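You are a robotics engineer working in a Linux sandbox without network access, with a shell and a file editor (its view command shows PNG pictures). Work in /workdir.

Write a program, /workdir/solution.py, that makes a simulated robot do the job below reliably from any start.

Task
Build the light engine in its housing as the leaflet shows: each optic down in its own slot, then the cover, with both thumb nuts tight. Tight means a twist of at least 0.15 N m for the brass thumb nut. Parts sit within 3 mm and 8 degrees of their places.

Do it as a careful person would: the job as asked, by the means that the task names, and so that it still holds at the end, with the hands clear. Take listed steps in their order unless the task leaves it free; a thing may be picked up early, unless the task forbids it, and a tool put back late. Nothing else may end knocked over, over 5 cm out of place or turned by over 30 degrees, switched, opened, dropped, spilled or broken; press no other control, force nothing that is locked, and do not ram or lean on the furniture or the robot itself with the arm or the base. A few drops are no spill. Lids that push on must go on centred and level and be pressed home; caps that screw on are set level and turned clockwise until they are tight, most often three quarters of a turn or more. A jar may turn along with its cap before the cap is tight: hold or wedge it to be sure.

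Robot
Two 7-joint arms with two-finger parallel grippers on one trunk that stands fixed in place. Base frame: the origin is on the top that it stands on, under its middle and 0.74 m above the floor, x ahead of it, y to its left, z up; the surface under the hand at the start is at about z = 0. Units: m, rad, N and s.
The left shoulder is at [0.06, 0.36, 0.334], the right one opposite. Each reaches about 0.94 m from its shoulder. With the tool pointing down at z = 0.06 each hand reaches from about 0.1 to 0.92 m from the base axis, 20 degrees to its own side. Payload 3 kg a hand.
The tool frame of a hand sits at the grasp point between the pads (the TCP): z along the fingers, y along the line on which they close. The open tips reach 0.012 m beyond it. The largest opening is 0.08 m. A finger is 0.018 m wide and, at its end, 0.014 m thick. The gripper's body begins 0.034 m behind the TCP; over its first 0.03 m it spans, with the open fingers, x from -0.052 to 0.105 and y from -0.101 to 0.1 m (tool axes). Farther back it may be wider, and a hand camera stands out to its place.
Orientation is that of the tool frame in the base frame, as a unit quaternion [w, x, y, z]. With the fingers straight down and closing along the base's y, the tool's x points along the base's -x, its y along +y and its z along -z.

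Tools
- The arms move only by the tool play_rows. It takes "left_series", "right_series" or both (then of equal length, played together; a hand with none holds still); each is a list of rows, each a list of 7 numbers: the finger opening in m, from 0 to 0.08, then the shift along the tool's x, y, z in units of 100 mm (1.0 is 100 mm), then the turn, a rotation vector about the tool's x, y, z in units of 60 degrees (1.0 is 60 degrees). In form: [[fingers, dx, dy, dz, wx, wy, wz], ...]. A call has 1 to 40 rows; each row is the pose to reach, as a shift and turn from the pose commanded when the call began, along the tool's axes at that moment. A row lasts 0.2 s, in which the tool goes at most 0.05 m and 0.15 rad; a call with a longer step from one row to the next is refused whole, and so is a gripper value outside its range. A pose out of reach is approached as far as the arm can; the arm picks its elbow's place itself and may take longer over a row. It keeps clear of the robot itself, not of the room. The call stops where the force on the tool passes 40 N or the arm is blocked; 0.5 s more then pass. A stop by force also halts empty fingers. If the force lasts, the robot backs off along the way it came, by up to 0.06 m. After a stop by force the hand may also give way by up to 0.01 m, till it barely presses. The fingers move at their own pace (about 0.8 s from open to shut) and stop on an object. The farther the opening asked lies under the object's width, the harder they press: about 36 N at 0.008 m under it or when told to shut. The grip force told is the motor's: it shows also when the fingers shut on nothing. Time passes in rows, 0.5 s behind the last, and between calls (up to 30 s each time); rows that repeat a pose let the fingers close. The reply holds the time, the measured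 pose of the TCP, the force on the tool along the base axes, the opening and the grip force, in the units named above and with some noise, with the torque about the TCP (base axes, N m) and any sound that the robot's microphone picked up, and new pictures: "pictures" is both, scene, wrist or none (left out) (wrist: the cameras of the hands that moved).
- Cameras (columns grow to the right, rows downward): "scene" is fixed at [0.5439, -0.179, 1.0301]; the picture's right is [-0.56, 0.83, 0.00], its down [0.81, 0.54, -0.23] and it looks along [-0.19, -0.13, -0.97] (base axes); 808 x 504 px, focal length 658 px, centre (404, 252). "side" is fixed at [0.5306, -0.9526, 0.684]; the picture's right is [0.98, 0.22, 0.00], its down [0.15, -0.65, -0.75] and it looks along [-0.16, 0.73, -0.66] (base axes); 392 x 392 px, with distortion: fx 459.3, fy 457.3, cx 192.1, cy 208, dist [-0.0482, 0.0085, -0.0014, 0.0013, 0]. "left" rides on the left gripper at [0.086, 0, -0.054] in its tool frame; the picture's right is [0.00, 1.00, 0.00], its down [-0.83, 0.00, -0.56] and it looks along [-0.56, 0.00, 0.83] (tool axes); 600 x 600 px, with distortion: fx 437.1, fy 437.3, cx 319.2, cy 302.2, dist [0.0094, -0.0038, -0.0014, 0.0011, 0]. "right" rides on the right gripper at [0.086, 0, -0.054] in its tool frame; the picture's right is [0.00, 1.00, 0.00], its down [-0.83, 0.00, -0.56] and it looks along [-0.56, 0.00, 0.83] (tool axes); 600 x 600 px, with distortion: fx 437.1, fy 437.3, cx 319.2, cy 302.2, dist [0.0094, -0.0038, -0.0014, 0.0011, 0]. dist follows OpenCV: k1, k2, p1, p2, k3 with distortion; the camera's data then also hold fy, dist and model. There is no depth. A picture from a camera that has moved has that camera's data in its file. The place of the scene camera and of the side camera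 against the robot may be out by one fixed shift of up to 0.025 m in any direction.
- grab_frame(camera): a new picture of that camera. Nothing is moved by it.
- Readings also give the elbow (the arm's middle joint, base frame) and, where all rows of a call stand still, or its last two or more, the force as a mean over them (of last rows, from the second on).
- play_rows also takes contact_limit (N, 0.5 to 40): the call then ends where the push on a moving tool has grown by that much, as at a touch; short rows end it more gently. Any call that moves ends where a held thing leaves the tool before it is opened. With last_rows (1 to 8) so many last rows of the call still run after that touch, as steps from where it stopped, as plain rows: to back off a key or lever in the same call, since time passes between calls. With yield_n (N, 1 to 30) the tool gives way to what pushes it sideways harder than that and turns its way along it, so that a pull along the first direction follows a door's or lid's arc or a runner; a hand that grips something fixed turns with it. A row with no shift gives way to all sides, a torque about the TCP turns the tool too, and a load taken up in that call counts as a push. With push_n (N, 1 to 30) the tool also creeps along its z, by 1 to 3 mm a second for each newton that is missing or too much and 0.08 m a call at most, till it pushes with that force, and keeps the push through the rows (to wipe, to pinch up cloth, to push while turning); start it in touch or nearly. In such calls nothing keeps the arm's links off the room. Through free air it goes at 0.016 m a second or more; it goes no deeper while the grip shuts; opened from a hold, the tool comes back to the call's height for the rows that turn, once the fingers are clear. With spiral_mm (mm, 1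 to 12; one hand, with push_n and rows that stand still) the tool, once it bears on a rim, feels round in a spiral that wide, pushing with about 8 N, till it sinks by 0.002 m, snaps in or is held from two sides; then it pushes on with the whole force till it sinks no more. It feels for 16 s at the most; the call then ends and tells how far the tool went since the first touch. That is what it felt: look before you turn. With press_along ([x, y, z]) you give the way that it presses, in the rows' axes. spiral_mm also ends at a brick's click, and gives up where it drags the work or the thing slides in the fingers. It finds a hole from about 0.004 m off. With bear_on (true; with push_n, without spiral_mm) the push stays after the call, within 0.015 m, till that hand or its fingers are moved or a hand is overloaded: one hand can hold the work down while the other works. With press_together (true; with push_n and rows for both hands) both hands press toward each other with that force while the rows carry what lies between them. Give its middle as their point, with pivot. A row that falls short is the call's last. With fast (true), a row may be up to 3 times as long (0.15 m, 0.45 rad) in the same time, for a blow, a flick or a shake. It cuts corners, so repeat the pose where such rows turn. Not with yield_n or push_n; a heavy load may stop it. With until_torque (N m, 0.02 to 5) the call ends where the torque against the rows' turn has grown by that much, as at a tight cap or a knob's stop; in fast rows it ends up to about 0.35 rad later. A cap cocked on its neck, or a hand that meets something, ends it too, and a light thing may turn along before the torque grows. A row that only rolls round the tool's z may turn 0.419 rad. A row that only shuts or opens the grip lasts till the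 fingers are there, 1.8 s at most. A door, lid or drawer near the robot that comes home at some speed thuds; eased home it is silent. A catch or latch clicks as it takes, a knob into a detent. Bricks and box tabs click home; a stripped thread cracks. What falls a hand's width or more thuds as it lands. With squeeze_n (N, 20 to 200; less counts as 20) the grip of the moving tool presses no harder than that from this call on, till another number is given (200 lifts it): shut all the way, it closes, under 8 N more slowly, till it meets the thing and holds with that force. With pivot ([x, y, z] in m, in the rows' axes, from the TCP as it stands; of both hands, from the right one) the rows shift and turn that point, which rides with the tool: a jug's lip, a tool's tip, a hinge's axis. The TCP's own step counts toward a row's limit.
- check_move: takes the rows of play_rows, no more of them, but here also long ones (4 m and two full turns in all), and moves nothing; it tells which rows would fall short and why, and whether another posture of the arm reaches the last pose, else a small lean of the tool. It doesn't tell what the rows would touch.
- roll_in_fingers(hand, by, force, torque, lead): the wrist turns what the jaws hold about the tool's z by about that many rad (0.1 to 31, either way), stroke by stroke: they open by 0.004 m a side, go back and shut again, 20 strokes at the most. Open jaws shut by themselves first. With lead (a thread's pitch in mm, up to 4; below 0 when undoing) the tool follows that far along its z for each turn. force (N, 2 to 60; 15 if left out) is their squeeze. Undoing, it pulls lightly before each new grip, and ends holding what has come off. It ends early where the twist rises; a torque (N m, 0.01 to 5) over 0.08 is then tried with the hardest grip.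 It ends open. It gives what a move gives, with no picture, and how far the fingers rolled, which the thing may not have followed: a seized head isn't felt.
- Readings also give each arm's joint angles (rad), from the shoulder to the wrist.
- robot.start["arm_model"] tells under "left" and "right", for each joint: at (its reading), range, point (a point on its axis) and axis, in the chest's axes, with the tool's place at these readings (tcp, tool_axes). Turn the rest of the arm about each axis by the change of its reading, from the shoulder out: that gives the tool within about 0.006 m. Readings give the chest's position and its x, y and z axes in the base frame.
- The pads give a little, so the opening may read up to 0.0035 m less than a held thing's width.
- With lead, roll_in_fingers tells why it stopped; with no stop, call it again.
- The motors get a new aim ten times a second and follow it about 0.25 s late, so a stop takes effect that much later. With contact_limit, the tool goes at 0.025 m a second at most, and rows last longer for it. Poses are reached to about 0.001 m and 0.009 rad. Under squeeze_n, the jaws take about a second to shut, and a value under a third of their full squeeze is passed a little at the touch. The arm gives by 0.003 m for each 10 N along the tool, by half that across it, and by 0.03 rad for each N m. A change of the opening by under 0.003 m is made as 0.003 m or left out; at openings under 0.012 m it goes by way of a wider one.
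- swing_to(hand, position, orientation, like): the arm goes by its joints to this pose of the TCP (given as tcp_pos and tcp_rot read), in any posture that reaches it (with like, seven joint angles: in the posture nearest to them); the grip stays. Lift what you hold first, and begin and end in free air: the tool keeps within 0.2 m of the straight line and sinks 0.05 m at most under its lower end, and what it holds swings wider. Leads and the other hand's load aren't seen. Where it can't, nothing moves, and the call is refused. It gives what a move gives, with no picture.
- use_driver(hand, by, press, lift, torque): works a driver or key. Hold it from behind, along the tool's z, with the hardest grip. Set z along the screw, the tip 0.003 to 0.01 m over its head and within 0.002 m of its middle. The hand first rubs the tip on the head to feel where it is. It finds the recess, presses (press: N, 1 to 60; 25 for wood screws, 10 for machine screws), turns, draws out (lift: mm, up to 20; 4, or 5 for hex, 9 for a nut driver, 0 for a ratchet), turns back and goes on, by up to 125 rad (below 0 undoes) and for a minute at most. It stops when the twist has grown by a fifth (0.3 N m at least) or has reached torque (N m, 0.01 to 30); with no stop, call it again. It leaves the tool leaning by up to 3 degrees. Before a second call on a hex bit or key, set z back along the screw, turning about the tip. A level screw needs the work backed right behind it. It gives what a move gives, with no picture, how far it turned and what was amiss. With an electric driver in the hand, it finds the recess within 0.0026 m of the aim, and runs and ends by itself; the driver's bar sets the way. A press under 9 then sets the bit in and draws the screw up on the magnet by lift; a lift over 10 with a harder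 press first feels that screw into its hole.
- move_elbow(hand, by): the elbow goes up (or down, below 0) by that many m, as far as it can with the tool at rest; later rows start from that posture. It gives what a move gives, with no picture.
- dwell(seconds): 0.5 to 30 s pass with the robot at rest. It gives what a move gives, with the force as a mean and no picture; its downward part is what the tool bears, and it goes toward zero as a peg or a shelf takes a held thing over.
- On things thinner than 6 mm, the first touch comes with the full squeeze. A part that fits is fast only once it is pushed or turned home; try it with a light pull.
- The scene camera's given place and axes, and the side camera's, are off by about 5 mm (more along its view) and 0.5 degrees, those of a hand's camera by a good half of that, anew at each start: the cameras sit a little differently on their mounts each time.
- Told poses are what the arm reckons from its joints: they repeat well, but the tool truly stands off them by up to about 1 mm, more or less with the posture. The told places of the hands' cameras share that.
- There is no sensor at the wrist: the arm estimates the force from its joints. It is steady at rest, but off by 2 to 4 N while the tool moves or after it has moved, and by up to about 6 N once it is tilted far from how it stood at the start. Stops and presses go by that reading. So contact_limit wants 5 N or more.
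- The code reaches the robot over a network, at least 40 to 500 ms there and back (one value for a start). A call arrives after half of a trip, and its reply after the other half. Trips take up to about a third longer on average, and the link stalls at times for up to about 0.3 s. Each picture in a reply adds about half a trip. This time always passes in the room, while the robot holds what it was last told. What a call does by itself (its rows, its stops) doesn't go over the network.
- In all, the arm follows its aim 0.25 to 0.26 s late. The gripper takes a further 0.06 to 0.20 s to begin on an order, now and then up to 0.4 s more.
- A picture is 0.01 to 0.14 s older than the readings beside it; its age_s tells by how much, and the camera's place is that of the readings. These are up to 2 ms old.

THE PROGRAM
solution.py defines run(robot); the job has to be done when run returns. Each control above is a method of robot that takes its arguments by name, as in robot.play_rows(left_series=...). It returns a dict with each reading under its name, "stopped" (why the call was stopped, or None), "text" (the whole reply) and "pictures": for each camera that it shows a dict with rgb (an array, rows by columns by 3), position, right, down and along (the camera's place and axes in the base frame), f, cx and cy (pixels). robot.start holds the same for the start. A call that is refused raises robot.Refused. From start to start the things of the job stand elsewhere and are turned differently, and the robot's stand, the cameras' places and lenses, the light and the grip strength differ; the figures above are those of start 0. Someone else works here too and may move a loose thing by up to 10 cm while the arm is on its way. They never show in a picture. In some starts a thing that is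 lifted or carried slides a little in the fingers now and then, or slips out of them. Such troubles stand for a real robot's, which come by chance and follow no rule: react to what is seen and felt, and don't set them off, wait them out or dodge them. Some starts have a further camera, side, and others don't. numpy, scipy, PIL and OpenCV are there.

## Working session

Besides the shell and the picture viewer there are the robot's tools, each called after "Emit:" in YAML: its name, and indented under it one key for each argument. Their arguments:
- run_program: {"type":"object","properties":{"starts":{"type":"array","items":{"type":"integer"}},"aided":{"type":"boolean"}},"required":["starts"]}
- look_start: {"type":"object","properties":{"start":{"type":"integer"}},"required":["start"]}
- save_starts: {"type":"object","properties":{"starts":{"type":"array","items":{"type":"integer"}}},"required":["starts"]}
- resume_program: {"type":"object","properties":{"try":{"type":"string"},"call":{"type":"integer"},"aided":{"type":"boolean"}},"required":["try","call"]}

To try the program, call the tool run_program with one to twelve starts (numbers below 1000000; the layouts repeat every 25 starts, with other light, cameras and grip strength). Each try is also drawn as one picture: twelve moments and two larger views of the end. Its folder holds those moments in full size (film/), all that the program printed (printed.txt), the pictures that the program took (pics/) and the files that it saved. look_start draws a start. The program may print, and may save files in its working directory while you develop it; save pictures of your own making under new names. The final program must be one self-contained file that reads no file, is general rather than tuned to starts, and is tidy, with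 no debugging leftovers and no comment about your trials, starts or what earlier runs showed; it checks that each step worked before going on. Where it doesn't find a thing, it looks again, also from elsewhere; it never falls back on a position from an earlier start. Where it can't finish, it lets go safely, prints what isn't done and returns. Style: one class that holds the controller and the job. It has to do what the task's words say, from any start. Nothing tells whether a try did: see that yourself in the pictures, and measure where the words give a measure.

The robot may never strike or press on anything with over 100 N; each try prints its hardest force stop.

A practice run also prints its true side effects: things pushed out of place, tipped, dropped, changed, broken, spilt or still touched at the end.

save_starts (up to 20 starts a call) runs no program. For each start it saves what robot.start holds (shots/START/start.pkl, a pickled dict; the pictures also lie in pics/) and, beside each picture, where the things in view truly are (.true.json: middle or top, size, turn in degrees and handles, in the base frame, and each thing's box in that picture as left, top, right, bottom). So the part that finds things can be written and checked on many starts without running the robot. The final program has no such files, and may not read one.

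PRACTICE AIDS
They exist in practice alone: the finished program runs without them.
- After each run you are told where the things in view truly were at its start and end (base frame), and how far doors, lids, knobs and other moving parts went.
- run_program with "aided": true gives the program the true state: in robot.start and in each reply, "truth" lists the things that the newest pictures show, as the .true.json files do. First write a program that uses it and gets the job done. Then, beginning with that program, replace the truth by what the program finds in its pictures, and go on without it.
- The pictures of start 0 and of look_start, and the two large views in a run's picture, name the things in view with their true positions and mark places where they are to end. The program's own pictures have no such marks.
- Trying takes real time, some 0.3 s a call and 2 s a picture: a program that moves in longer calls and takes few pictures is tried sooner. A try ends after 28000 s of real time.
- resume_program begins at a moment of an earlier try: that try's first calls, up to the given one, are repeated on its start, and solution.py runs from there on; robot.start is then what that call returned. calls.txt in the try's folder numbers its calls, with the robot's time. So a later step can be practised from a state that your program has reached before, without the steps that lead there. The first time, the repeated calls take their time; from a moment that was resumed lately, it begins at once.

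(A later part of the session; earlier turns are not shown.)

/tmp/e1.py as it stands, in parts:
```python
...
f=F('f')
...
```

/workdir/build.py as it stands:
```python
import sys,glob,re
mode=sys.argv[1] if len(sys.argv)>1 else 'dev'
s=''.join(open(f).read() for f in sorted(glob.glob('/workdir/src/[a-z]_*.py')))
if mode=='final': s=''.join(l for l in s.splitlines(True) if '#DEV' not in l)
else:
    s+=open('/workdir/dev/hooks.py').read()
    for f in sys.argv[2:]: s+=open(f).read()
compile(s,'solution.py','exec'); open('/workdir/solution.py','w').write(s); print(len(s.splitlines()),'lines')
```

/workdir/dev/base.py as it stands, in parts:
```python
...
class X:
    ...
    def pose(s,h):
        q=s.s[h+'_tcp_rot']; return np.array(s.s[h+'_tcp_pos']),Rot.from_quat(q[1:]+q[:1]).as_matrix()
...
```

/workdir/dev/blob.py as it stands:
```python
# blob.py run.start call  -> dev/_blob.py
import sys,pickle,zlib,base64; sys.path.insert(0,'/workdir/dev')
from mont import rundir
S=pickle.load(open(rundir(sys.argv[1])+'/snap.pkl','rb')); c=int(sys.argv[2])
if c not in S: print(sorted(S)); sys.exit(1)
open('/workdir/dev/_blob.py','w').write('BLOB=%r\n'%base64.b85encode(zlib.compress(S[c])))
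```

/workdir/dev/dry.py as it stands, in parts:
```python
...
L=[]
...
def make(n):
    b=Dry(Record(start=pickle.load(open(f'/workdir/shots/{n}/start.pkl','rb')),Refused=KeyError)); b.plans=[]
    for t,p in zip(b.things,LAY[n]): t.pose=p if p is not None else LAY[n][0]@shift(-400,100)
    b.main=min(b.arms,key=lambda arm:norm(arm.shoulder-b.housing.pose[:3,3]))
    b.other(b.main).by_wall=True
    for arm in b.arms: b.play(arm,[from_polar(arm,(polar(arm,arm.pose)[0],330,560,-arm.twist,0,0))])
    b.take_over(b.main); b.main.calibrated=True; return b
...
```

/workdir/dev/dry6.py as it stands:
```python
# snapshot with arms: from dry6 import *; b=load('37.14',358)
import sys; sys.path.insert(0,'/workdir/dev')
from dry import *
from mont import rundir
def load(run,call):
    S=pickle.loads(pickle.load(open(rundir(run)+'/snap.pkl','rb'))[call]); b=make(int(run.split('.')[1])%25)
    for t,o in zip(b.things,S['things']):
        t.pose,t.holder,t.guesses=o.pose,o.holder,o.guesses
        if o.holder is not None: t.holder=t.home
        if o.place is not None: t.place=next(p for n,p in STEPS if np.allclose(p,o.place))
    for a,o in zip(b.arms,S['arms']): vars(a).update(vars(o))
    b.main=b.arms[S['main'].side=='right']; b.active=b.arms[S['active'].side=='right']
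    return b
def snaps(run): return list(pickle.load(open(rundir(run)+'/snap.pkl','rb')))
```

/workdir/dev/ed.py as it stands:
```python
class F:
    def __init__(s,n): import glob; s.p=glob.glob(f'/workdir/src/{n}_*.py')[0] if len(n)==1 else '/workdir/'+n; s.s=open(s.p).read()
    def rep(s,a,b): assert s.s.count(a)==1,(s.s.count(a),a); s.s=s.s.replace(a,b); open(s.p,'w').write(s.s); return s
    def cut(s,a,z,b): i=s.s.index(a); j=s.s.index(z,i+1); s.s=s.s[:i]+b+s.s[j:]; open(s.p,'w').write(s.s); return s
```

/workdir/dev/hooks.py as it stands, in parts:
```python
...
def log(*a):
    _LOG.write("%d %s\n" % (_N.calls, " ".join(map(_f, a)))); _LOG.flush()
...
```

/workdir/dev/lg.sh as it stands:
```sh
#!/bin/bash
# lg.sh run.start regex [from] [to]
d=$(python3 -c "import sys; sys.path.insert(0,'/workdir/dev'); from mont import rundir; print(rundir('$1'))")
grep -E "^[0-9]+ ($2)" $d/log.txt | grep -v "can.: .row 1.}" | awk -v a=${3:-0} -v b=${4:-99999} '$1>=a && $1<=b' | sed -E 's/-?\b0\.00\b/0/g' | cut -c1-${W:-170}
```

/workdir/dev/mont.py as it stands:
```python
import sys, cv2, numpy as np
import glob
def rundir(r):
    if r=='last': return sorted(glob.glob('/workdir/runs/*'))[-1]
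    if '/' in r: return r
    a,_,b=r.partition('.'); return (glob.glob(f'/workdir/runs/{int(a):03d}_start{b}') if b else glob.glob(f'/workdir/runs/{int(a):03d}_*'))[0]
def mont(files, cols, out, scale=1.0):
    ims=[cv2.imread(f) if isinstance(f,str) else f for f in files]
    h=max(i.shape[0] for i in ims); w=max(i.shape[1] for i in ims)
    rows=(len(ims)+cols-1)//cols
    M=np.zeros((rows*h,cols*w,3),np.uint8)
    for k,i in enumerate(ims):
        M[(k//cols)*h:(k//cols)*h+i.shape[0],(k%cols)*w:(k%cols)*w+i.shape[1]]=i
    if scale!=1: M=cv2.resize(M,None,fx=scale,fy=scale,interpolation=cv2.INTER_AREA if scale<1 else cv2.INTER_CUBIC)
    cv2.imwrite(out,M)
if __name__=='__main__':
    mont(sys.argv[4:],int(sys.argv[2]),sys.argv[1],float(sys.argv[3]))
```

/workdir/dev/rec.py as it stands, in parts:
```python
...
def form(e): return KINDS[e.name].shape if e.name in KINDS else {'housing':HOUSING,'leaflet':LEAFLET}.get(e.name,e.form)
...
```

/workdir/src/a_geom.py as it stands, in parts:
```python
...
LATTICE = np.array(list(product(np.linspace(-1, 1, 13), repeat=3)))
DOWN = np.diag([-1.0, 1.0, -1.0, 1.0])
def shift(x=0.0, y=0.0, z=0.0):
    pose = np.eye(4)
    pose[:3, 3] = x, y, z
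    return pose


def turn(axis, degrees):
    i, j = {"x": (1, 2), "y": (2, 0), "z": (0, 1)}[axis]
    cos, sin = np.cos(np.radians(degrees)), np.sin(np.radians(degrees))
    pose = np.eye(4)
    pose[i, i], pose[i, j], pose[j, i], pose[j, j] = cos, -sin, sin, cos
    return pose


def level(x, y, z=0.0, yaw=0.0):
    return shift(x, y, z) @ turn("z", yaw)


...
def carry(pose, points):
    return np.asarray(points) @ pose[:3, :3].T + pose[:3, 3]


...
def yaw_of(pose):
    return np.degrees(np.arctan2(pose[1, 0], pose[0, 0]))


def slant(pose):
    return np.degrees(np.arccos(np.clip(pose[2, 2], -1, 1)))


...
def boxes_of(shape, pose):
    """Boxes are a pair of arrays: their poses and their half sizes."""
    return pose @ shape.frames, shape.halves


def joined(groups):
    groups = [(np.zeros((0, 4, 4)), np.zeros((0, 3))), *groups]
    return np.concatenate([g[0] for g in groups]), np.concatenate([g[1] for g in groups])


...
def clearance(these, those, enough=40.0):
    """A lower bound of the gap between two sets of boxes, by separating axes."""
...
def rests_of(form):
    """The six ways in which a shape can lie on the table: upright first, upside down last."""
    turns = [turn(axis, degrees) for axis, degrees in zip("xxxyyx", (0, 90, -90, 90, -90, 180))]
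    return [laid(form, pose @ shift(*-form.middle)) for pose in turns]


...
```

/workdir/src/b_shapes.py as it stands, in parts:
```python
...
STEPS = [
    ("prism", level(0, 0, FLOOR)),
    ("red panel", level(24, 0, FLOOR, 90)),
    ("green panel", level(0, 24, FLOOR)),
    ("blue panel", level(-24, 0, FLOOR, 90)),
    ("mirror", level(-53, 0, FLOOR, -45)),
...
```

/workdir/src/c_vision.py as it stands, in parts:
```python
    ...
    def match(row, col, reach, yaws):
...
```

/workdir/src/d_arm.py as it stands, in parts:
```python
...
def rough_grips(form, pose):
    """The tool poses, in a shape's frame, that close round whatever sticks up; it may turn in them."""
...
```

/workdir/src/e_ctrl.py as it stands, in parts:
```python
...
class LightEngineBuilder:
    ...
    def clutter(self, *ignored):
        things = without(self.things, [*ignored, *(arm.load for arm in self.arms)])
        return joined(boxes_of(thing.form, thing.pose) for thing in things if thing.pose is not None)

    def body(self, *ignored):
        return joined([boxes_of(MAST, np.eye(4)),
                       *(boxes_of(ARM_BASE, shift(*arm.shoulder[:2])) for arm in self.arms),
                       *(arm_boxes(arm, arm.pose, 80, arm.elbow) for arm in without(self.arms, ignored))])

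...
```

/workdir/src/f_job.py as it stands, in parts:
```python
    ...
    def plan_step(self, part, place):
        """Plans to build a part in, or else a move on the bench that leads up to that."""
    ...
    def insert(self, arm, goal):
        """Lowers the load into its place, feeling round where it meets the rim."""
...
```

View /workdir/view/m1.png

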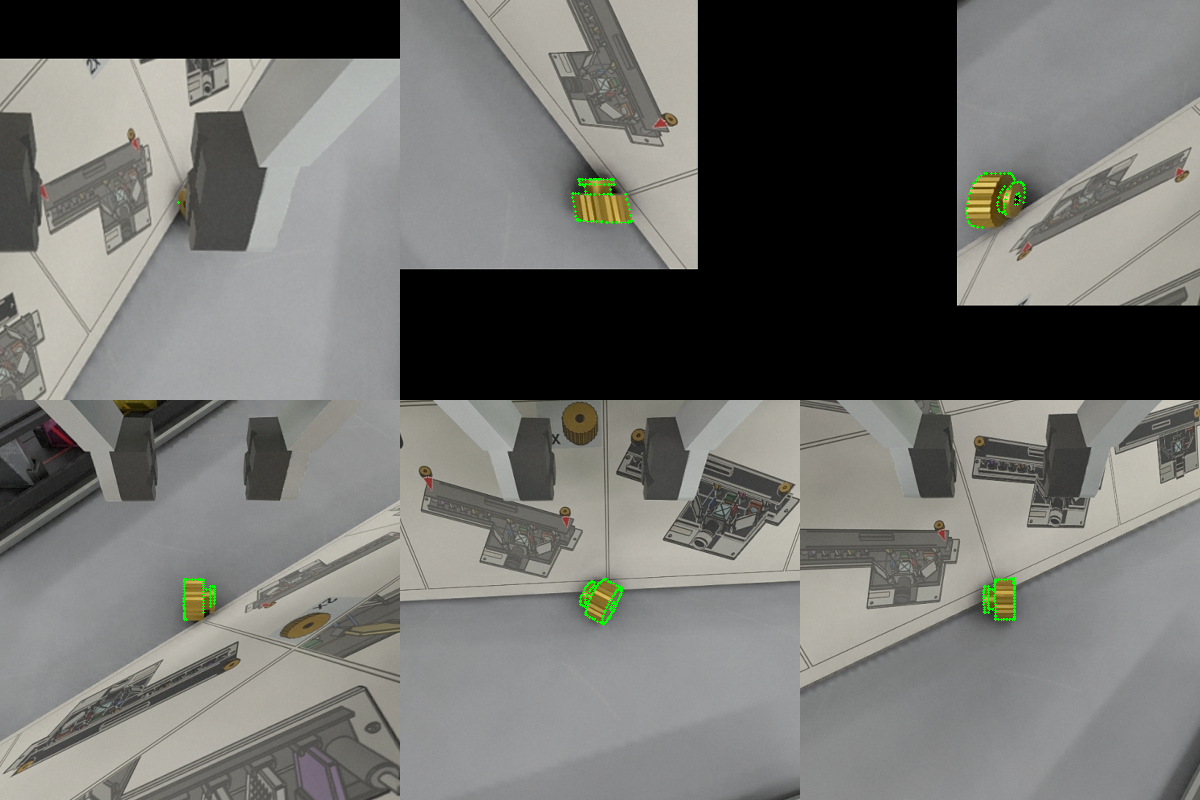

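```bash
cd /workdir && cat > /tmp/a.py <<'E'
import sys; sys.path.insert(0,'/workdir/dev')
from dry6 import *
print(snaps('54.83')[-14:])
b=load('54.83',966)
H=b.housing.pose
print('leaflet',(inv(H)@b.leaflet.pose)[:3,3].round(), yaw_of(inv(H)@b.leaflet.pose))
print('rack',(inv(H)@b.rack.pose)[:3,3].round())
for a in b.arms: print(a.side, carry(inv(H),a.shoulder).round(), a is b.main)
for p in b.parts:
    if p.name=='nut': print(p.pose, p.place is not None, p.guesses[:1])
E
python3 /tmp/a.py; dev/lg.sh 54.83 "." 918 931 | cut -c1-220
```

```text
[699, 754, 806, 889, 897, 930, 948, 966, 984, 1002, 1020, 1038, 1056, 1074]
leaflet [ 34. 222.   8.] -12.098156166871714
rack [236. -45.  -1.]
left [-674.  237.  334.] False
right [-164. -271.  334.] True
[[ -1.   -0.3  -0.  267.8]
 [  0.3  -1.    0.  -87.7]
 [ -0.   -0.    1.   54.6]
 [  0.    0.    0.    1. ]] True [array([[ -0.5,  -0.9,   0. , 390.3],
       [  0.9,  -0.5,   0. , -51.9],
       [  0. ,   0. ,   1. ,   0.1],
       [  0. ,   0. ,   0. ,   1. ]])]
None False [array([[   1. ,    0.1,   -0. ,  538.9],
       [  -0. ,   -0. ,   -1. , -143.3],
       [  -0.1,    1. ,    0. ,   11.1],
       [   0. ,    0. ,    0. ,    1. ]])]
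919 locate nut 0.92 144 [350.60 113.55 0.10 | 0 0 31.25] [0.31 0.01 0 | 0 0 0]
923 closing 23.20 23.00 [1.20 1.00 -0.30]
924 closing 20.00 22.40 [1.00 1.10 -0.10]
925 gripped 21.90 [-2.80 0.40 1.70] [-0.47 -0.54 -0.50 | -0.27 0.24 -0.09]
928 STOP stopped in row 8 (right hand): the held thing left the tool; the commanded pose is now the measured one
928 extra {'heard': 'thud'}
930 SETBACK the nut slipped out of the fingers
```

```bash
cd /workdir; grep -n "rough_grips" keep/*/f_job.py | head -20; cat dev/x11.py; for s in 79 81; do grep -n -E "STOP|so far" runs/054_start$s/log.txt | grep -v "as much as was asked" | cut -c1-200 | head -12; done
```

```text
keep/v2/f_job.py:212:        grips += rough_grips(part.form, part.pose)
keep/v3/f_job.py:215:        grips += rough_grips(part.form, part.pose) if part.form.period else []
keep/v4/f_job.py:225:        grips += rough_grips(part.form, part.pose) if part.form.period else []
keep/v5/f_job.py:225:        grips += rough_grips(part.form, part.pose) if part.form.period else []
keep/v6/f_job.py:229:        grips += rough_grips(part.form, part.pose) if part.form.period else []
# go on with the job from a snapshot
def DEV_MAIN(b):
    fresh = [dict(vars(a)) for a in b.arms]
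    restore(b, BLOB)
    for a, f in zip(b.arms, fresh):
        for k in ("wrist_middle", "wrist_sense"): setattr(a, k, f[k])
        a.by_wall = a is not b.main
        if not hasattr(a, "housing"): a.housing = b.housing.pose
    for t in b.parts:
        if t.place is not None: t.place = next(p for n, p in STEPS if np.allclose(p, t.place))
        if t.holder is not None: t.holder = t.home
    b.survey = b.inspect = lambda: None
    b.build()
82:142 STOP touch
94:172 STOP touch
106:195 STOP touch
118:218 STOP touch
120:219 STOP stopped in row 14 (right hand): the force on the tool passed its limit at 64 N (the readings are from after the stop); the commanded pose is now the measured one
131:241 STOP touch
142:262 STOP touch
158:289 STOP touch
200:375 STOP stopped in row 16 (right hand): the force on the tool passed its limit at 40 N (the readings are from after the stop); the commanded pose is now the measured one
216:402 STOP touch
231:427 STOP touch
256:473 STOP touch
119:226 STOP touch
131:249 STOP touch
168:319 STOP touch
170:321 STOP touch
172:323 STOP touch
174:325 STOP touch
176:327 STOP stopped in row 15 (right hand): the force on the tool passed its limit at 40 N (the readings are from after the stop); the commanded pose is now the measured one
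203:376 STOP touch
253:460 STOP touch
285:542 roll 0.99 1  ['stops so far: 1, the hardest at 40 N']
288:545 roll 2.41 2  ['stops so far: 1, the hardest at 40 N']
290:547 roll 2.41 2  ['stops so far: 1, the hardest at 40 N']
```

```bash
cd /workdir && cat src/a_geom.py | sed -n 1,189p
```

```text
"""Builds the light engine: sixteen optics into their slots, the cover, two thumb nuts.

Every thing is described by a few convex solids. These serve to find it in a
picture, to fit its outline there, and to keep hands and loads clear of it.
Lengths are in millimetres, angles in degrees, poses are 4 x 4 matrices.
"""

from contextlib import suppress
from functools import lru_cache
from itertools import islice, product
from types import SimpleNamespace as Record

import cv2
import numpy as np
from numpy.linalg import inv, norm
from scipy.optimize import least_squares
from scipy.spatial import ConvexHull
from scipy.spatial.transform import Rotation

# ---------------------------------------------------------------- geometry

CORNERS = np.array(list(product((-1.0, 1.0), repeat=3)))
LATTICE = np.array(list(product(np.linspace(-1, 1, 13), repeat=3)))
DOWN = np.diag([-1.0, 1.0, -1.0, 1.0])


def shift(x=0.0, y=0.0, z=0.0):
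    pose = np.eye(4)
    pose[:3, 3] = x, y, z
    return pose


def turn(axis, degrees):
    i, j = {"x": (1, 2), "y": (2, 0), "z": (0, 1)}[axis]
    cos, sin = np.cos(np.radians(degrees)), np.sin(np.radians(degrees))
    pose = np.eye(4)
    pose[i, i], pose[i, j], pose[j, i], pose[j, j] = cos, -sin, sin, cos
    return pose


def level(x, y, z=0.0, yaw=0.0):
    return shift(x, y, z) @ turn("z", yaw)


def nudge(step):
    """The pose of a shift and a rotation vector, given as six numbers."""
    pose = shift(*step[:3])
    pose[:3, :3] = Rotation.from_rotvec(step[3:], degrees=True).as_matrix()
    return pose


def step_of(pose):
    return np.r_[pose[:3, 3], Rotation.from_matrix(pose[:3, :3]).as_rotvec(degrees=True)]


def between(start, goal, pace=40.0):
    """Poses along the straight way to the goal, one for each row of a move."""
    step = step_of(inv(start) @ goal)
    count = int(max(norm(step[:3]) / pace, norm(step[3:]) / 8)) + 1
    return [start @ nudge(step * (index + 1) / count) for index in range(count)]


def carry(pose, points):
    return np.asarray(points) @ pose[:3, :3].T + pose[:3, 3]


def unit(vectors):
    return vectors / np.sqrt(np.square(vectors).sum(axis=-1, keepdims=True) + 1e-18)


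def yaw_of(pose):
    return np.degrees(np.arctan2(pose[1, 0], pose[0, 0]))


def slant(pose):
    return np.degrees(np.arccos(np.clip(pose[2, 2], -1, 1)))


def distance(a, b):
    return norm(a[:3, 3] - b[:3, 3])


def angle(a, b):
    return np.degrees(np.arccos(np.clip((np.sum(a[:3, :3] * b[:3, :3]) - 1) / 2, -1, 1)))


def boxes_of(shape, pose):
    """Boxes are a pair of arrays: their poses and their half sizes."""
    return pose @ shape.frames, shape.halves


def joined(groups):
    groups = [(np.zeros((0, 4, 4)), np.zeros((0, 3))), *groups]
    return np.concatenate([g[0] for g in groups]), np.concatenate([g[1] for g in groups])


def lowest(frames, halves):
    return np.min(frames[:, 2, 3] - np.sum(np.abs(frames[:, 2, :3]) * halves, axis=1))


def clearance(these, those, enough=40.0):
    """A lower bound of the gap between two sets of boxes, by separating axes."""
    (frames_a, halves_a), (frames_b, halves_b) = these, those
    apart = frames_a[:, None, :3, 3] - frames_b[None, :, :3, 3]
    outside = np.abs(np.einsum("abi,bij->abj", apart, frames_b[:, :3, :3])) - halves_b
    rough = norm(np.maximum(outside, 0), axis=2) - norm(halves_a, axis=1)[:, None]
    a, b = np.nonzero(rough < enough)
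    if not len(a):
        return enough
    axes_a, axes_b = frames_a[a, :3, :3], frames_b[b, :3, :3]
    rows_a, rows_b = axes_a.transpose(0, 2, 1), axes_b.transpose(0, 2, 1)
    crossed = np.cross(rows_a[:, :, None], rows_b[:, None]).reshape(-1, 9, 3)
    axes = np.concatenate([rows_a, rows_b, unit(crossed + 1e-7)], axis=1)
    gaps = (np.abs(axes @ apart[a, b, :, None])
            - np.abs(axes @ axes_a) @ halves_a[a, :, None]
            - np.abs(axes @ axes_b) @ halves_b[b, :, None])
    return min(enough, gaps.max(axis=(1, 2)).min())


def laid(form, pose, height=0.0):
    """The nearest pose in which a shape lies at rest on a level surface."""
    facets = ConvexHull(form.points - form.middle).equations
    axis = np.argmax(np.abs(pose[2, :3]))
    base = pose[:3, :3] @ facets[np.argmax(facets[:, axis] / facets[:, 3] * pose[2, axis]), :3]
    middle = carry(pose, form.middle)
    lean = unit(np.cross(base, (0, 0, -1))) * np.degrees(np.arccos(min(-base[2], 1)))
    pose = nudge([*middle, *lean]) @ shift(*-middle) @ pose
    return shift(z=height - carry(pose, form.points)[:, 2].min()) @ pose


def grounded(form, pose):
    """The pose with the same turn in which a shape touches the table with its middle over the origin."""
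    return shift(*-carry(pose, form.middle)[:2], -carry(pose, form.points)[:, 2].min()) @ pose


def rests_of(form):
    """The six ways in which a shape can lie on the table: upright first, upside down last."""
    turns = [turn(axis, degrees) for axis, degrees in zip("xxxyyx", (0, 90, -90, 90, -90, 180))]
    return [laid(form, pose @ shift(*-form.middle)) for pose in turns]


def tipped(form, rest):
    """A way to lie and, for a stubby shape, the poses on an edge from which it drops into it."""
    size = np.ptp(carry(rest, form.points), axis=0)
    leans = product("xy", (-13, 13)) if size.min() > .55 * size[2] else ()
    leaning = [turn(axis, degrees) @ rest for axis, degrees in leans]
    return [shift(z=-carry(pose, form.points)[:, 2].min()) @ pose for pose in (rest, *leaning)]


def sunk(form, pose, covered):
    """The pose in which a shape that sinks straight down meets a box or the table."""
    while (gap := min(lowest(*boxes_of(form, pose)), clearance(boxes_of(form, pose), covered))) > .5:
        pose = shift(z=-gap) @ pose
    return pose


def top_foremost(form, pose, before):
    """Of the two ends of a plain plate that has toppled, takes the one for its top that likely is."""
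    way = carry(pose, form.middle) - carry(before, form.middle)
    if pose[:3, 2] @ (before[:3, 2] + .5 * unit(way * (1, 1, 0))) > 0:
        return pose
    return pose @ shift(*2 * form.middle) @ turn("x", 180)


def rests_on(form, pose, covered, leeway):
    """Tells whether a shape could lie so: it touches the table or a box and cuts into neither.

    The table gets more leeway, as its height is known only through the arm's own reckoning.
    """
    frames, halves = boxes_of(form, pose)
    height = .6 * carry(pose, form.points)[:, 2].min()
    large = [array[covered[1].max(axis=1) > 8] for array in covered]
    return (min(height, clearance((frames, form.cores), large) + 1) > -leeway
            and min(height, clearance((frames, halves), covered)) < leeway)


def blocked(eye, points, boxes, margin=0.0):
    """Tells for each box and each point whether the box stands between it and the eye."""
    result = np.zeros((len(boxes[0]), len(points)), bool)
    rays = (points - eye).T
    for row, frame, half in zip(result, *boxes):
        origin = ((eye - frame[:3, 3]) @ frame[:3, :3])[:, None]
        pace = 1 / (frame[:3, :3].T @ rays + 1e-9)
        middle, spread = -origin * pace, (half + margin)[:, None] * np.abs(pace)
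        enters, leaves = (middle - spread).max(axis=0), (middle + spread).min(axis=0)
        row[:] = (enters < leaves) & (enters < 1) & (leaves > 0)
    return result
```

```bash
cd /workdir && W=200 dev/lg.sh 54.79 "." 203 222; echo; W=200 dev/lg.sh 54.79 "." 368 377; echo;  W=200 dev/lg.sh 54.81 "STEP|lowered|gripped|seat|locate|housing|option" 305 335
```

```text
203 seat green panel 2 0.84 0.77 204 [-0.08 -0.74 0.15 | -2.01 -0.08 0.33]
203 STEP blue panel
205 option right blue panel 29.82 [0 0 53.00 | 180.00 -15.00 0] 4.40 [-8, 548, 61, 65, -14, -5] [18, 305, 65, -18, -7, 13]
207 rack 0.83 1150 [563.89 -414.25 0.37 | 0 0 -78.31]
207 locate blue panel 0.90 136 [602.06 -440.02 8.37 | 0 0 -78.76] [-0.03 0.16 0 | 0 0 -0.45]
211 closing 5.60 5.20 [0 0 0]
212 closing 2.40 4.20 [0 0 0]
213 gripped 3.90 [0.30 0.40 0.10] [0.45 -0.06 -0.11 | -0.12 0.26 0.01]
217 housing 0.99 444 [-0.06 0.08 0.09 | 0 0 0]
218 STOP touch
218 lowered 13.50 [2.99 -0.15 -13.17 | 0.31 -0.08 0] [-0.70 -0.70 0.40] [-0.431, 0.024, 0.75, 2.85]
219 STOP stopped in row 14 (right hand): the force on the tool passed its limit at 64 N (the readings are from after the stop); the commanded pose is now the measured one
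220 lowered 0.50 [-0.23 -0.22 -0.58 | 0.13 0.08 -0.13] [-1.80 -1.10 4.90] [-0.426, 0.099, 0.709, 2.833]

368 closing 37.20 36.90 [0 -0.10 0]
369 closing 34.00 35.90 [0 0.10 0.10]
370 gripped 35.90 [0.70 -1.20 0.40] [0.54 0.62 -0.49 | 0.23 0.02 0.28]
374 housing 0.98 246 [-0.04 -0.20 0.03 | 0 0 -0.01]
375 STOP stopped in row 16 (right hand): the force on the tool passed its limit at 40 N (the readings are from after the stop); the commanded pose is now the measured one
375 lowered 11.87 [-0.23 0.10 -11.87 | 0.15 0.05 -0.28] [0.50 -0.60 -0.90] [-0.059, 0.227, 0.651, 2.829]
377 lowered -0.73 [-0.02 -0.68 0.73 | -0.15 -0.08 0.08] [-0.20 -0.10 0.50] [0.017, 0.283, 0.55, 2.796]

306 option right lens array 17.12 [0 0 29.00 | -180.00 0 -90.00] 36 [-15, 522, 38, 20, 0, 0] [42, 339, 41, 48, 0, 0]
308 locate lens array 0.99 108 [564.27 -495.87 8.89 | 0 0 -40.08] [-0.16 0.01 0 | 0 0 0.03]
314 gripped 36.00 [0.60 0.20 0.80] [-0.34 -0.28 -0.31 | 0.41 -0.06 0.12]
318 housing 0.98 196 [0.01 -0.10 -0.28 | 0 0 -0.03]
319 lowered 9.38 [-0.23 -0.30 -9.38 | 0.05 0.01 0.09] [-1.10 -0.20 0.10] [0.108, 0.202, 0.452, 2.845]
321 lowered 9.28 [-0.16 -0.51 -9.29 | -0.20 -0.01 0.05] [0.10 -0.40 -0.50] [0.103, 0.204, 0.461, 2.841]
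323 lowered 9.18 [-0.16 -0.09 -9.18 | 0.05 0.01 -0.06] [0.50 -0.70 0] [0.112, 0.204, 0.447, 2.843]
325 lowered 23.99 [0.28 -0.14 -23.99 | -0.10 -0.05 -0.06] [0.10 -0.20 1.60] [-0.023, 0.138, 0.632, 2.875]
327 lowered 9.28 [-0.16 0.05 -9.28 | 0.01 -0.10 0.46] [-0.50 -1.00 -0.60] [0.098, 0.204, 0.461, 2.843]
333 seat lens array 2 0.98 0.92 160 [0.22 0.17 -0.35 | -0.18 -0.18 -0.23]
333 STEP ultraviolet filter
```

```bash
cd /workdir && cat > /tmp/b.py <<'E'
import glob,re,os
nw=0
for d in sorted(glob.glob('runs/04[36]_*')+glob.glob('runs/05[04]_*')+glob.glob('runs/03[579]_*')):
    if not os.path.exists(d+'/log.txt'): continue
    calls={}
    for l in open(d+'/calls.txt'):
        m=re.match(r'\s*(\d+)',l)
        if m: calls[int(m.group(1))]=l.strip()
    n=sum('push_n' in c for c in calls.values()); nw+=n
    for l in open(d+'/log.txt'):
        m=re.match(r'(\d+) STOP.*row (\d+).*limit at (\d+) N',l)
        if m: print(d[5:],m.group(1),'row',m.group(2),m.group(3),'N',calls.get(int(m.group(1)),'')[:110])
print(nw)
E
python3 /tmp/b.py; sed -n 215,222p runs/054_start79/calls.txt | cut -c1-200
```

```text
035_start11 111 row 23 40 N 111 161.7 s play_rows
035_start11 129 row 20 46 N 129 202.8 s play_rows
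035_start15 2616 row 3 98 N 2616 5754.9 s play_rows
035_start5 784 row 13 40 N 784 1484.9 s play_rows
035_start5 786 row 7 40 N 786 1490.4 s play_rows
037_start27 153 row 23 40 N 153 266.9 s play_rows
039_start25 588 row 19 40 N 588 1378.1 s play_rows
039_start29 475 row 5 40 N 475 748.3 s play_rows
043_start63 567 row 3 65 N 567 977.7 s play_rows
043_start68 168 row 23 40 N 168 382.6 s play_rows
043_start71 535 row 1 53 N 535 1208.9 s play_rows
050_start82 397 row 17 40 N 397 734.1 s play_rows
054_start79 219 row 14 64 N 219 287.6 s play_rows
054_start79 375 row 16 40 N 375 504.9 s play_rows
054_start81 327 row 15 40 N 327 503.1 s play_rows
0
215 276.1 s check_move
216 280.6 s play_rows
217 280.7 s grab_frame
218 284.1 s play_rows
219 287.6 s play_rows
220 289.0 s play_rows
221 290.6 s play_rows
222 292.1 s play_rows
```

```bash
cd /workdir && cat dev/dry.py | head -70; cat dev/dry4.sh; cat dev/dry4.py | head -70
```

```text
# kinematic dry run of the planner on the saved layouts
import sys,glob,pickle,time,os
os.environ['OMP_NUM_THREADS']='1'
L=[]
def log(*a): L.append(a)
def snap(b): pass
class _N: t=0
exec(''.join(l for f in sorted(glob.glob('/workdir/src/[a-z]_*.py')) for l in open(f)))
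np.set_printoptions(precision=1,suppress=True,linewidth=170)
def ps(T):
    e=Rotation.from_matrix(T[:3,:3]).as_euler('xyz',degrees=True); return '[%.0f %.0f %.0f | %.0f %.0f %.0f]'%(*T[:3,3],*e)
class Dry(LightEngineBuilder):
    rows=0
    def play(s,arm,poses,**k):
        arm.pose=poses[-1]; arm.elbow=posture(arm,arm.pose).elbow; arm.opening=max(arm.gap,getattr(s,'w',0)) if len(poses)==1 or not arm.gap else arm.gap; s.rows+=len(poses)+4; return True
    def in_reach(s,arm,*a): return all(a)
    def look(s,arm): return None
    def approach(s,plan): plan.arm.gap=80.; s.play(plan.arm,plan.way)
    def move(s,plan,leave): s.w=plan.grip.width; plan.final=leave==s.build_in; s.plans.append((plan.part.name,plan,L[-1])); return super().move(plan,leave)
    def lose(s,p,*g): p.pose=g[0]; p.holder=p.place=None
    def sight_place(s,arm,g): return g
    def insert(s,arm,g): s.lower(arm,g,0)
    def tighten(s,*a): return True
    def look_at(s,*a): return None
    def check_seat(s,*a): return True
    def unwind(s,a): pass
    def swing(s,*a): pass
    def calibrate(s,a): a.calibrated=True
LAY=pickle.load(open('/workdir/dev/layouts.pkl','rb'))
def make(n):
    b=Dry(Record(start=pickle.load(open(f'/workdir/shots/{n}/start.pkl','rb')),Refused=KeyError)); b.plans=[]
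    for t,p in zip(b.things,LAY[n]): t.pose=p if p is not None else LAY[n][0]@shift(-400,100)
    b.main=min(b.arms,key=lambda arm:norm(arm.shoulder-b.housing.pose[:3,3]))
    b.other(b.main).by_wall=True
    for arm in b.arms: b.play(arm,[from_polar(arm,(polar(arm,arm.pose)[0],330,560,-arm.twist,0,0))])
    b.take_over(b.main); b.main.calibrated=True; return b
if __name__=='__main__':
    sel=[STEPS[int(i)] for i in sys.argv[2].split(',')] if len(sys.argv)>2 else STEPS
    for n in eval(sys.argv[1]):
        b=make(n); t=time.time(); out=[]
        for step in STEPS:
            name,place=step; part=next(p for p in b.parts if p.name==name and p.place is None); k=len(b.plans)
            if any(step is x for x in sel):
                try:
                    for _ in range(6):
                        if part.place is None: b.advance(part,place)
                    if part.place is None: raise RuntimeError('loop')
                except RuntimeError as e: out.append('FAIL:'+name)
            if part.place is None: part.place=place; part.holder=None; part.pose=b.housing.pose@place; b.active.load=None
            for nm,pl,lg in b.plans[k:]:
                if not pl.final or lg[3]>45 or pl.arm is not b.main: out.append('%s%s%s:%.0f'%(nm[:5],'' if pl.final else '>','' if pl.arm is b.main else '*',lg[3]))
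        print(n,'%.0fs'%(time.time()-t),*out,flush=True)
#!/bin/bash
cd /workdir; export OMP_NUM_THREADS=1 OPENBLAS_NUM_THREADS=1
timeout 560 python3 dev/dry3.py "list($1)[0::2]" $2 > /tmp/a.txt 2>&1 &  timeout 560 python3 dev/dry3.py "list($1)[1::2]" $2 > /tmp/b.txt 2>&1; wait; sort -n /tmp/a.txt /tmp/b.txtcat: dev/dry4.py: No such file or directory
```

```bash
cd /workdir && cat dev/dry3.py
```

```text
# planner on the recorded drop states
import sys; sys.path.insert(0,'/workdir/dev')
from dry import *
D=[(r,e) for r in (2,3,4,5) for e in pickle.load(open(f'/workdir/runs/020_start{r}/drops.pkl','rb'))]
def state(i):
    r,e=D[i]; S=pickle.loads(pickle.load(open(f'/workdir/runs/020_start{r}/snap.pkl','rb'))[e.call]); b=make(r)
    for t,o in zip(b.things,S['things']):
        t.pose,t.holder=o.pose,o.holder
        if o.place is not None: t.place=next(p for n,p in STEPS if np.allclose(p,o.place))
    part=next(p for p in b.parts if p.name==e.name and p.place is None); T=pickle.load(open(f'/workdir/keep/h/good{i}.pkl','rb'))
    part.guesses=[e.last]; b.put_found(part,T); return b,part
if __name__=='__main__':
  for i in eval(sys.argv[1]):
    if not os.path.exists(f'/workdir/keep/h/good{i}.pkl'): continue
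    b,part=state(i); t=time.time(); out=['%s s%.0f z%.0f:'%(part.name[:5],slant(part.pose),carry(part.pose,part.form.middle)[2])]
    try:
        for _ in range(9):
            if part.place is None: b.advance(part,next(p for n,p in b.undone() if n==part.name))
        if part.place is None: raise RuntimeError('loop')
    except RuntimeError as x: out.append('FAIL %s'%x)
    for nm,pl,lg in b.plans: out.append('%s%s%s:%.0f'%('' if pl.part is part else nm[:5],'in' if pl.final else '>%.0f(%.0f,%.0f,w%.0f)'%(slant(pl.goal),slant(pl.tool@DOWN),slant(pl.goal@pl.grip.pose@DOWN),pl.grip.width),'' if pl.arm is b.main else '*',lg[3]))
    print(i,'%.0fs'%(time.time()-t),*out,flush=True)
```

```bash
cd /workdir && cat > dev/dry7.py <<'E'
# a nut that rolled till it met something
import sys; sys.path.insert(0,'/workdir/dev')
from dry import *
def state(i):
    rng=np.random.default_rng(i); b=make(i%25)
    for name,place in STEPS[:-1]:
        p=next(p for p in b.parts if p.name==name and p.place is None); p.place=place; p.holder=None; p.pose=b.housing.pose@place
    nut=next(p for p in b.parts if p.place is None)
    obst=joined([b.clutter(nut),b.body(*b.arms)])
    pts=nut.form.points
    def gap(T):
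        P=carry(T,pts); loc=np.einsum('bij,bpi->bpj',obst[0][:,:3,:3],P[None]-obst[0][:,None,:3,3])
        return (np.abs(loc)-obst[1][:,None]).max(axis=2).min()
    while True:
        a=nut.pose[:2,3]; z=(b.housing.pose@STEPS[-1-i%2][1])[:2,3]; p=a+(z-a)*rng.uniform()
        yaw=rng.uniform(0,360); T=level(*p,0,yaw)@rests_of(nut.form)[1]
        if gap(T)<2: continue
        d=turn('z',yaw)[:3,0]*rng.choice([-1,1]); s=0
        while gap(T)>.3 and s<300: g=max(gap(T)*.9,.2); T=shift(*d*g)@T; s+=g
        if s<300 and carry(inv(b.housing.pose),T[:3,3])[1]<400: break
    nut.pose=T; nut.exact=True
    near=min([(clearance(boxes_of(nut.form,T),boxes_of(t.form,t.pose)),t.name) for t in b.things[:3]]+[(clearance(boxes_of(nut.form,T),b.body(*b.arms)),'body')])[1]
    return b,nut,near
if __name__=='__main__':
  for i in eval(sys.argv[1]):
    b,part,near=state(i); t=time.time(); L.clear()
    try:
        pl,_=b.plan_step(part,STEPS[-1][1]); out='>%.0f(%.0f,w%.0f,least%.0f) cost %.0f %s'%(slant(pl.goal),slant(pl.tool@DOWN),pl.grip.width,pl.grip.least,pl.cost,'' if pl.arm is b.main else '*')
    except RuntimeError as x: out='FAIL'
    print(i,near,'%.0fs'%(time.time()-t),[l[3] for l in L if l[0]=='takes'],out,flush=True)
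E
sed 's/dry3/dry7/g' dev/dry4.sh > dev/dry8.sh; bash dev/dry8.sh "range(40)"
```

```text
0 body 4s [0, 0, 0, 0] FAIL
<string>:1658: UserWarning: Gimbal lock detected. Setting third angle to zero since it is not possible to uniquely determine all angles.
<string>:1658: UserWarning: Gimbal lock detected. Setting third angle to zero since it is not possible to uniquely determine all angles.
1 housing 4s [0, 0, 0, 0] FAIL
2 housing 5s [0, 0, 0, 0] FAIL
3 housing 6s [0, 0, 0, 0] FAIL
4 housing 3s [40] >13(51,w23,least22) cost 118 *
5 body 4s [0, 0, 0, 0] FAIL
6 housing 3s [0, 22] >90(5,w23,least22) cost 89 *
7 housing 5s [0, 0, 0, 0] FAIL
8 body 3s [6] >13(51,w23,least22) cost 90 
9 body 4s [0, 0, 0, 0] FAIL
10 housing 5s [0, 0, 0, 0] FAIL
11 leaflet 4s [0, 0, 0, 0] FAIL
12 housing 5s [0, 0, 0, 0] FAIL
13 housing 4s [0, 0, 0, 0] FAIL
14 housing 4s [0, 0, 0, 0] FAIL
15 body 4s [0, 0, 0, 0] FAIL
16 housing 5s [0, 0, 0, 0] FAIL
17 housing 5s [0, 0, 0, 0] FAIL
18 housing 4s [0, 0, 0, 0] FAIL
19 leaflet 5s [0, 0, 0, 0] FAIL
20 housing 3s [1] >90(10,w23,least22) cost 54 
21 leaflet 3s [7] >13(51,w23,least22) cost 70 
22 housing 5s [25] >90(18,w23,least22) cost 84 *
23 housing 6s [0, 0, 0, 0] FAIL
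24 housing 5s [0, 0, 0, 0] FAIL
25 housing 4s [0, 0, 0, 0] FAIL
26 leaflet 5s [0, 0, 0, 0] FAIL
27 housing 3s [0, 2] >90(5,w23,least22) cost 103 *
28 housing 3s [8] >90(16,w23,least22) cost 39 
29 housing 4s [0, 0, 0, 0] FAIL
30 leaflet 5s [0, 0, 0, 1] >90(43,w23,least22) cost 116 *
31 housing 4s [0, 0, 0, 0] FAIL
32 housing 5s [0, 0, 0, 0] FAIL
33 body 4s [0, 0, 0, 0] FAIL
34 body 5s [0, 0, 0, 0] FAIL
35 body 5s [0, 0, 0, 0] FAIL
36 housing 5s [0, 0, 0, 0] FAIL
37 housing 6s [0, 0, 0, 0] FAIL
38 housing 5s [0, 0, 0, 0] FAIL
39 housing 5s [0, 0, 0, 0] FAIL
```

```bash
cd /workdir && python3 - <<'E'
import sys; sys.path.insert(0,'dev')
from ed import F
F('f').rep("grips += rough_grips(part.form, part.pose) if part.form.period else []","grips += rough_grips(part.form, part.pose) if part.form.period or slant(part.pose) > 30 else []")
E
bash dev/dry8.sh "range(40)" | grep -v Gimbal
```

```text
0 body 5s [0, 0, 4] >90(25,w25,least4) cost 133 *
1 housing 9s [0, 0, 124] >90(0,w19,least4) cost 58 
2 housing 12s [0, 0, 0, 1] >90(25,w21,least4) cost 146 *
3 housing 8s [0, 0, 18] >90(0,w26,least4) cost 60 
4 housing 3s [40] >13(51,w23,least22) cost 118 *
5 body 6s [0, 0, 35] >90(25,w20,least4) cost 68 
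6 housing 3s [0, 22] >90(5,w23,least22) cost 89 *
7 housing 7s [0, 0, 1] >90(25,w9,least4) cost 146 *
8 body 3s [6] >13(51,w23,least22) cost 90 
9 body 7s [0, 0, 1] >90(25,w20,least4) cost 155 *
10 housing 10s [0, 0, 87] >90(0,w19,least4) cost 54 
11 leaflet 9s [0, 0, 101] >90(25,w20,least4) cost 63 
12 housing 12s [0, 0, 0, 0] FAIL
13 housing 6s [0, 0, 2] >90(25,w13,least4) cost 135 *
14 housing 6s [0, 0, 8] >90(0,w24,least4) cost 138 *
15 body 5s [0, 0, 1] >90(25,w22,least4) cost 159 *
16 housing 7s [0, 0, 4] >90(0,w24,least4) cost 127 *
17 housing 12s [0, 0, 0, 0] FAIL
18 housing 7s [0, 0, 27] >90(0,w27,least4) cost 85 
19 leaflet 8s [0, 0, 72] >90(0,w21,least4) cost 63 
20 housing 3s [1] >90(10,w23,least22) cost 54 
21 leaflet 3s [7] >13(51,w23,least22) cost 70 
22 housing 5s [25] >90(18,w23,least22) cost 84 *
23 housing 10s [0, 0, 96] >90(0,w20,least4) cost 60 
24 housing 9s [0, 0, 65] >90(0,w22,least4) cost 64 
25 housing 6s [0, 0, 3] >90(25,w14,least4) cost 129 *
26 leaflet 8s [0, 0, 55] >90(0,w27,least4) cost 64 
27 housing 3s [0, 2] >90(5,w23,least22) cost 103 *
28 housing 4s [8] >90(16,w23,least22) cost 39 
29 housing 10s [0, 0, 149] >90(0,w19,least4) cost 65 
30 leaflet 8s [0, 0, 51] >90(0,w27,least4) cost 60 
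31 housing 8s [0, 0, 57] >90(25,w13,least4) cost 91 
32 housing 6s [0, 0, 3] >90(25,w19,least4) cost 121 *
33 body 5s [0, 0, 2] >90(25,w11,least4) cost 165 *
34 body 12s [0, 0, 0, 0] FAIL
35 body 11s [0, 0, 0, 0] FAIL
36 housing 9s [0, 0, 77] >90(0,w20,least4) cost 67 
37 housing 8s [0, 0, 29] >90(0,w25,least4) cost 90 
38 housing 12s [0, 0, 0, 0] FAIL
39 housing 9s [0, 0, 86] >90(0,w19,least4) cost 59 
```

```bash
cd /workdir && python3 - <<'E'
import sys; sys.path.insert(0,'dev')
from ed import F
F('d').rep("""    points = np.concatenate([carry(frame, LATTICE * half) for frame, half in zip(*boxes_of(form, pose))])
    for yaw, tilt, offset in product(range(0, 360, 15), (0, 25, -25), range(-16, 17, 8)):
""","""    points = np.concatenate([carry(pose @ piece.frame, (ROUND_LATTICE if piece.round else LATTICE) * piece.half)
                             for piece in form.solids])
    offsets = np.arange(-2, 3) * (8 if form.period else 4)
    for yaw, tilt, offset in product(range(0, 360, 15), (0, 25, -25, 45, -45), offsets):
""")
F('a').rep("""DOWN = np""","""ROUND_LATTICE = LATTICE[norm(LATTICE[:, :2], axis=1) < 1.02]
DOWN = np""")
E
bash dev/dry8.sh "[0,1,2,3,5,7,9,10,11,12,13,14,15,16,17,18,19,23,24,25,26,29,30,31,32,33,34,35,36,37,38,39]" | grep -v Gimbal
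```

```text
0 body 6s [0, 0, 2] >90(25,w25,least4) cost 142 *
1 housing 12s [0, 0, 160] >90(0,w19,least4) cost 58 
2 housing 16s [0, 0, 0, 0] FAIL
3 housing 10s [0, 0, 22] >90(0,w26,least4) cost 60 
5 body 8s [0, 0, 68] >90(25,w20,least4) cost 69 
7 housing 14s [0, 0, 0, 4] >90(0,w23,least4) cost 128 *
9 body 7s [0, 0, 17] >90(45,w27,least4) cost 144 *
10 housing 12s [0, 0, 115] >90(0,w19,least4) cost 55 
11 leaflet 10s [0, 0, 127] >90(25,w20,least4) cost 65 
12 housing 15s [0, 0, 0, 0] FAIL
13 housing 14s [0, 0, 0, 4] >90(0,w19,least4) cost 119 *
14 housing 7s [0, 0, 8] >90(0,w23,least4) cost 134 *
15 body 10s [0, 0, 0, 0] FAIL
16 housing 7s [0, 0, 4] >90(0,w23,least4) cost 119 *
17 housing 14s [0, 0, 0, 0] FAIL
18 housing 8s [0, 0, 20] >90(0,w26,least4) cost 90 
19 leaflet 8s [0, 0, 66] >90(0,w21,least4) cost 63 
23 housing 11s [0, 0, 135] >90(0,w20,least4) cost 61 
24 housing 10s [0, 0, 76] >90(0,w22,least4) cost 63 
25 housing 7s [0, 0, 1] >90(45,w17,least4) cost 179 *
26 leaflet 11s [0, 0, 61] >90(0,w27,least4) cost 63 
29 housing 13s [0, 0, 267] >90(0,w19,least4) cost 65 
30 leaflet 11s [0, 0, 31] >90(0,w26,least4) cost 62 
31 housing 12s [0, 0, 84] >90(0,w27,least4) cost 81 
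32 housing 9s [0, 0, 9] >90(25,w19,least4) cost 138 *
33 body 7s [0, 0, 4] >90(45,w27,least4) cost 100 
34 body 9s [0, 0, 2] >90(45,w21,least4) cost 116 
35 body 8s [0, 0, 5] >90(45,w20,least4) cost 99 
36 housing 10s [0, 0, 76] >90(0,w20,least4) cost 62 
37 housing 10s [0, 0, 39] >90(0,w23,least4) cost 85 
38 housing 16s [0, 0, 0, 0] FAIL
39 housing 11s [0, 0, 132] >90(0,w19,least4) cost 59 
```

```bash
cd /workdir && cat > /tmp/a.py <<'E'
import sys; sys.path.insert(0,'/workdir/dev')
from dry7 import *
for i in (2,12,15,17,38,7,13,14,16,25,32):
    b,nut,near=state(i); H=b.housing.pose; m=carry(inv(H)@nut.pose,nut.form.middle); ax=(inv(H)@nut.pose)[:3,2]
    print(i,near,m.round(),'axis',np.degrees(np.arctan2(ax[1],ax[0])).round(),'r',[round(norm(nut.pose[:2,3]-a.shoulder[:2])) for a in b.arms])
E
python3 /tmp/a.py
```

```text
2 housing [-102.   26.   11.] axis -8.0 r [606, 301]
12 housing [-92.  15.  11.] axis 151.0 r [632, 297]
15 body [-112. -204.   11.] axis -146.0 r [720, 94]
17 housing [-93.  16.  11.] axis 88.0 r [626, 289]
38 housing [-99.  26.  11.] axis -18.0 r [561, 299]
7 housing [-93.   5.  11.] axis -90.0 r [626, 292]
13 housing [-95.  10.  11.] axis -64.0 r [573, 289]
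14 housing [-92. -16.  11.] axis 138.0 r [597, 253]
16 housing [-94.  -5.  11.] axis 81.0 r [629, 271]
25 housing [-105.   26.   11.] axis -49.0 r [621, 309]
32 housing [-120.   24.   11.] axis 161.0 r [604, 296]
```

```bash
cd /workdir && python3 dev/blob.py 54.83 948 && python3 build.py dev dev/_blob.py dev/x11.py
```

```text
2114 lines
```

Emit:
resume_program:
  try: "054_start83"
  call: 948

```text
start 83: the program ran to its end; ended at 2235 s after 221 calls; force stops 1, the hardest at 53 N; side effects: optics cover is still touched; picture: runs/055_start83/film.png
truly, at the start (base frame, m): ultraviolet filter middle [0.49, -0.413, 0.027], turned -18.0 degrees; lens array middle [0.461, -0.504, 0.027], turned -18.0 degrees; lens array middle [0.534, -0.494, 0.027], turned -18.0 degrees; polarising converter middle [0.563, -0.403, 0.027], turned -18.0 degrees; condenser middle [0.504, -0.585, 0.027], turned -18.0 degrees; yellow colour splitter middle [0.524, -0.525, 0.027], turned -18.0 degrees; pink colour splitter middle [0.471, -0.474, 0.027], turned -18.0 degrees; fold mirror middle [0.442, -0.565, 0.027], turned -18.0 degrees; fold mirror middle [0.553, -0.433, 0.027], turned -18.0 degrees; fold mirror middle [0.5, -0.383, 0.027], turned -18.0 degrees; relay lens middle [0.481, -0.443, 0.027], turned -18.0 degrees; blue picture panel middle [0.543, -0.464, 0.034], turned -18.0 degrees; green picture panel middle [0.451, -0.535, 0.034], turned -18.0 degrees; red picture panel middle [0.514, -0.555, 0.034], turned -18.0 degrees; cross prism middle [0.223, -0.371, 0.017], turned -132.0 degrees; flanged objective middle [0.204, -0.148, 0.02], turned 62.0 degrees
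truly, at the end (base frame, m): ultraviolet filter middle [0.279, -0.1, 0.031], turned 45.0 degrees; lens array middle [0.296, -0.117, 0.031], turned 45.0 degrees; lens array middle [0.313, -0.134, 0.031], turned 45.0 degrees; polarising converter middle [0.331, -0.151, 0.031], turned 45.0 degrees; condenser middle [0.349, -0.169, 0.031], turned 45.0 degrees; yellow colour splitter middle [0.379, -0.2, 0.031], turned 90.0 degrees; pink colour splitter middle [0.475, -0.462, 0.019], turned 39.0 degrees; fold mirror middle [0.331, -0.248, 0.031], turned 90.0 degrees; fold mirror middle [0.454, -0.274, 0.031], turned 90.0 degrees; fold mirror middle [0.406, -0.323, 0.031], turned 0.0 degrees; relay lens middle [0.436, -0.28, 0.023], turned -4.0 degrees; blue picture panel middle [0.352, -0.268, 0.038], turned 45.0 degrees; green picture panel middle [0.385, -0.269, 0.038], turned -45.0 degrees; red picture panel middle [0.386, -0.302, 0.038], turned 45.0 degrees; cross prism middle [0.369, -0.285, 0.029], turned -135.0 degrees; flanged objective middle [0.331, -0.322, 0.032], turned -45.0 degrees
All optics sit in their slots, the cover is on and both thumb nuts are tight.
```

```bash
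cd /workdir && W=190 dev/lg.sh 55.83 "found|examined|takes|option|STEP|SETBACK|gripped|STOP st|extra|nut|lowered|jam" | head -90; ls runs/055_start83 runs/054_start83
```

```text
1 STEP nut
10 examined nut 3 0 0 [652.31 -38.71 11.06 | 90.00 85.00 34.00]
42 examined nut 6 0.72 154.27 [306.53 34.10 0.48 | 0.18 0.52 14.32]
42 found nut slant 0 [-269.93 181.45 8.04]   
63 takes nut 0 1804
128 option right nut 35.56 [1.77 -1.77 21.50 | 180.00 -15.00 135.00] 23.00 [58, 467, 22, -62, 4, 14] [32, 466, 22, -32, -3, 15]
137 gripped 21.50 [-1.80 -1.80 2.10] [-0.45 -0.21 -0.43 | -0.09 0.05 0.19]
141 lowered 0.40 [-0.02 -0.34 -0.42 | 0.27 -0.39 -0.03] [-4.70 -1.50 4.50] [0.888, 0.51, -0.29, 2.293]
153 examined nut 3 0.92 123.61 [453.97 -116.21 0.09 | -0.08 0.11 -72.77]
153 found nut slant 0 [-59.42 179.69 7.64]   
160 option right nut 20.05 [0 0 16.50 | 180.00 0 150.00] 22 [32, 463, 17, -54, 0, 0] [8, 423, 72, -8, 0, 0]
168 gripped 22.30 [-4.60 0.50 2.30] [-0.44 0.16 0 | 0.02 -0.11 -0.27]
173 lowered 0.14 [-0.50 0.30 -0.14 | -0.04 -0.27 0.04] [-2.70 0.70 3.60] [-1.164, 0.593, 1.134, 2.555]
177 nut 0.95 203 [0.25 -0.90 5.58 | 0 0 0] [-0.48 0.54 20.95 | -179.94 0.16 -105.56] [-0.609, 0.271, 0.654, 2.625, -0.504, 0.34, -2.1]
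192 nut 0.94 203 [-0.40 -1.05 3.71 | 0 0 0] [-0.39 -0.16 19.64 | 179.75 -0.12 -131.01] [-0.372, 0.237, 0.447, 2.634, -0.349, 0.311, -1.763]
207 nut 0.92 202 [-0.01 -1.05 1.33 | 0 0 0] [-0.21 0.31 17.85 | 179.79 0.04 -132.19] [-0.347, 0.239, 0.428, 2.634, -0.333, 0.305, -1.756]
214 nut 0.92 198 [0.04 -0.80 1.02 | 0 0 0] [0.53 -0.11 17.34 | 179.96 0 -120.50] [-0.386, 0.248, 0.459, 2.632, -0.37, 0.304, -1.932]
217 nut 0.95 198 [-0.20 -1.01 1.15 | 0 0 0] [-0.16 0.53 17.55 | 179.70 0 -125.53] [-0.363, 0.243, 0.438, 2.632, -0.356, 0.309, -1.854]
runs/054_start83:
calls.txt
film
film.png
log.txt
pics
printed.txt
rec.pkl
snap.pkl
solution.py

runs/055_start83:
calls.txt
film
film.png
log.txt
pics
printed.txt
rec.pkl
snap.pkl
solution.py
```

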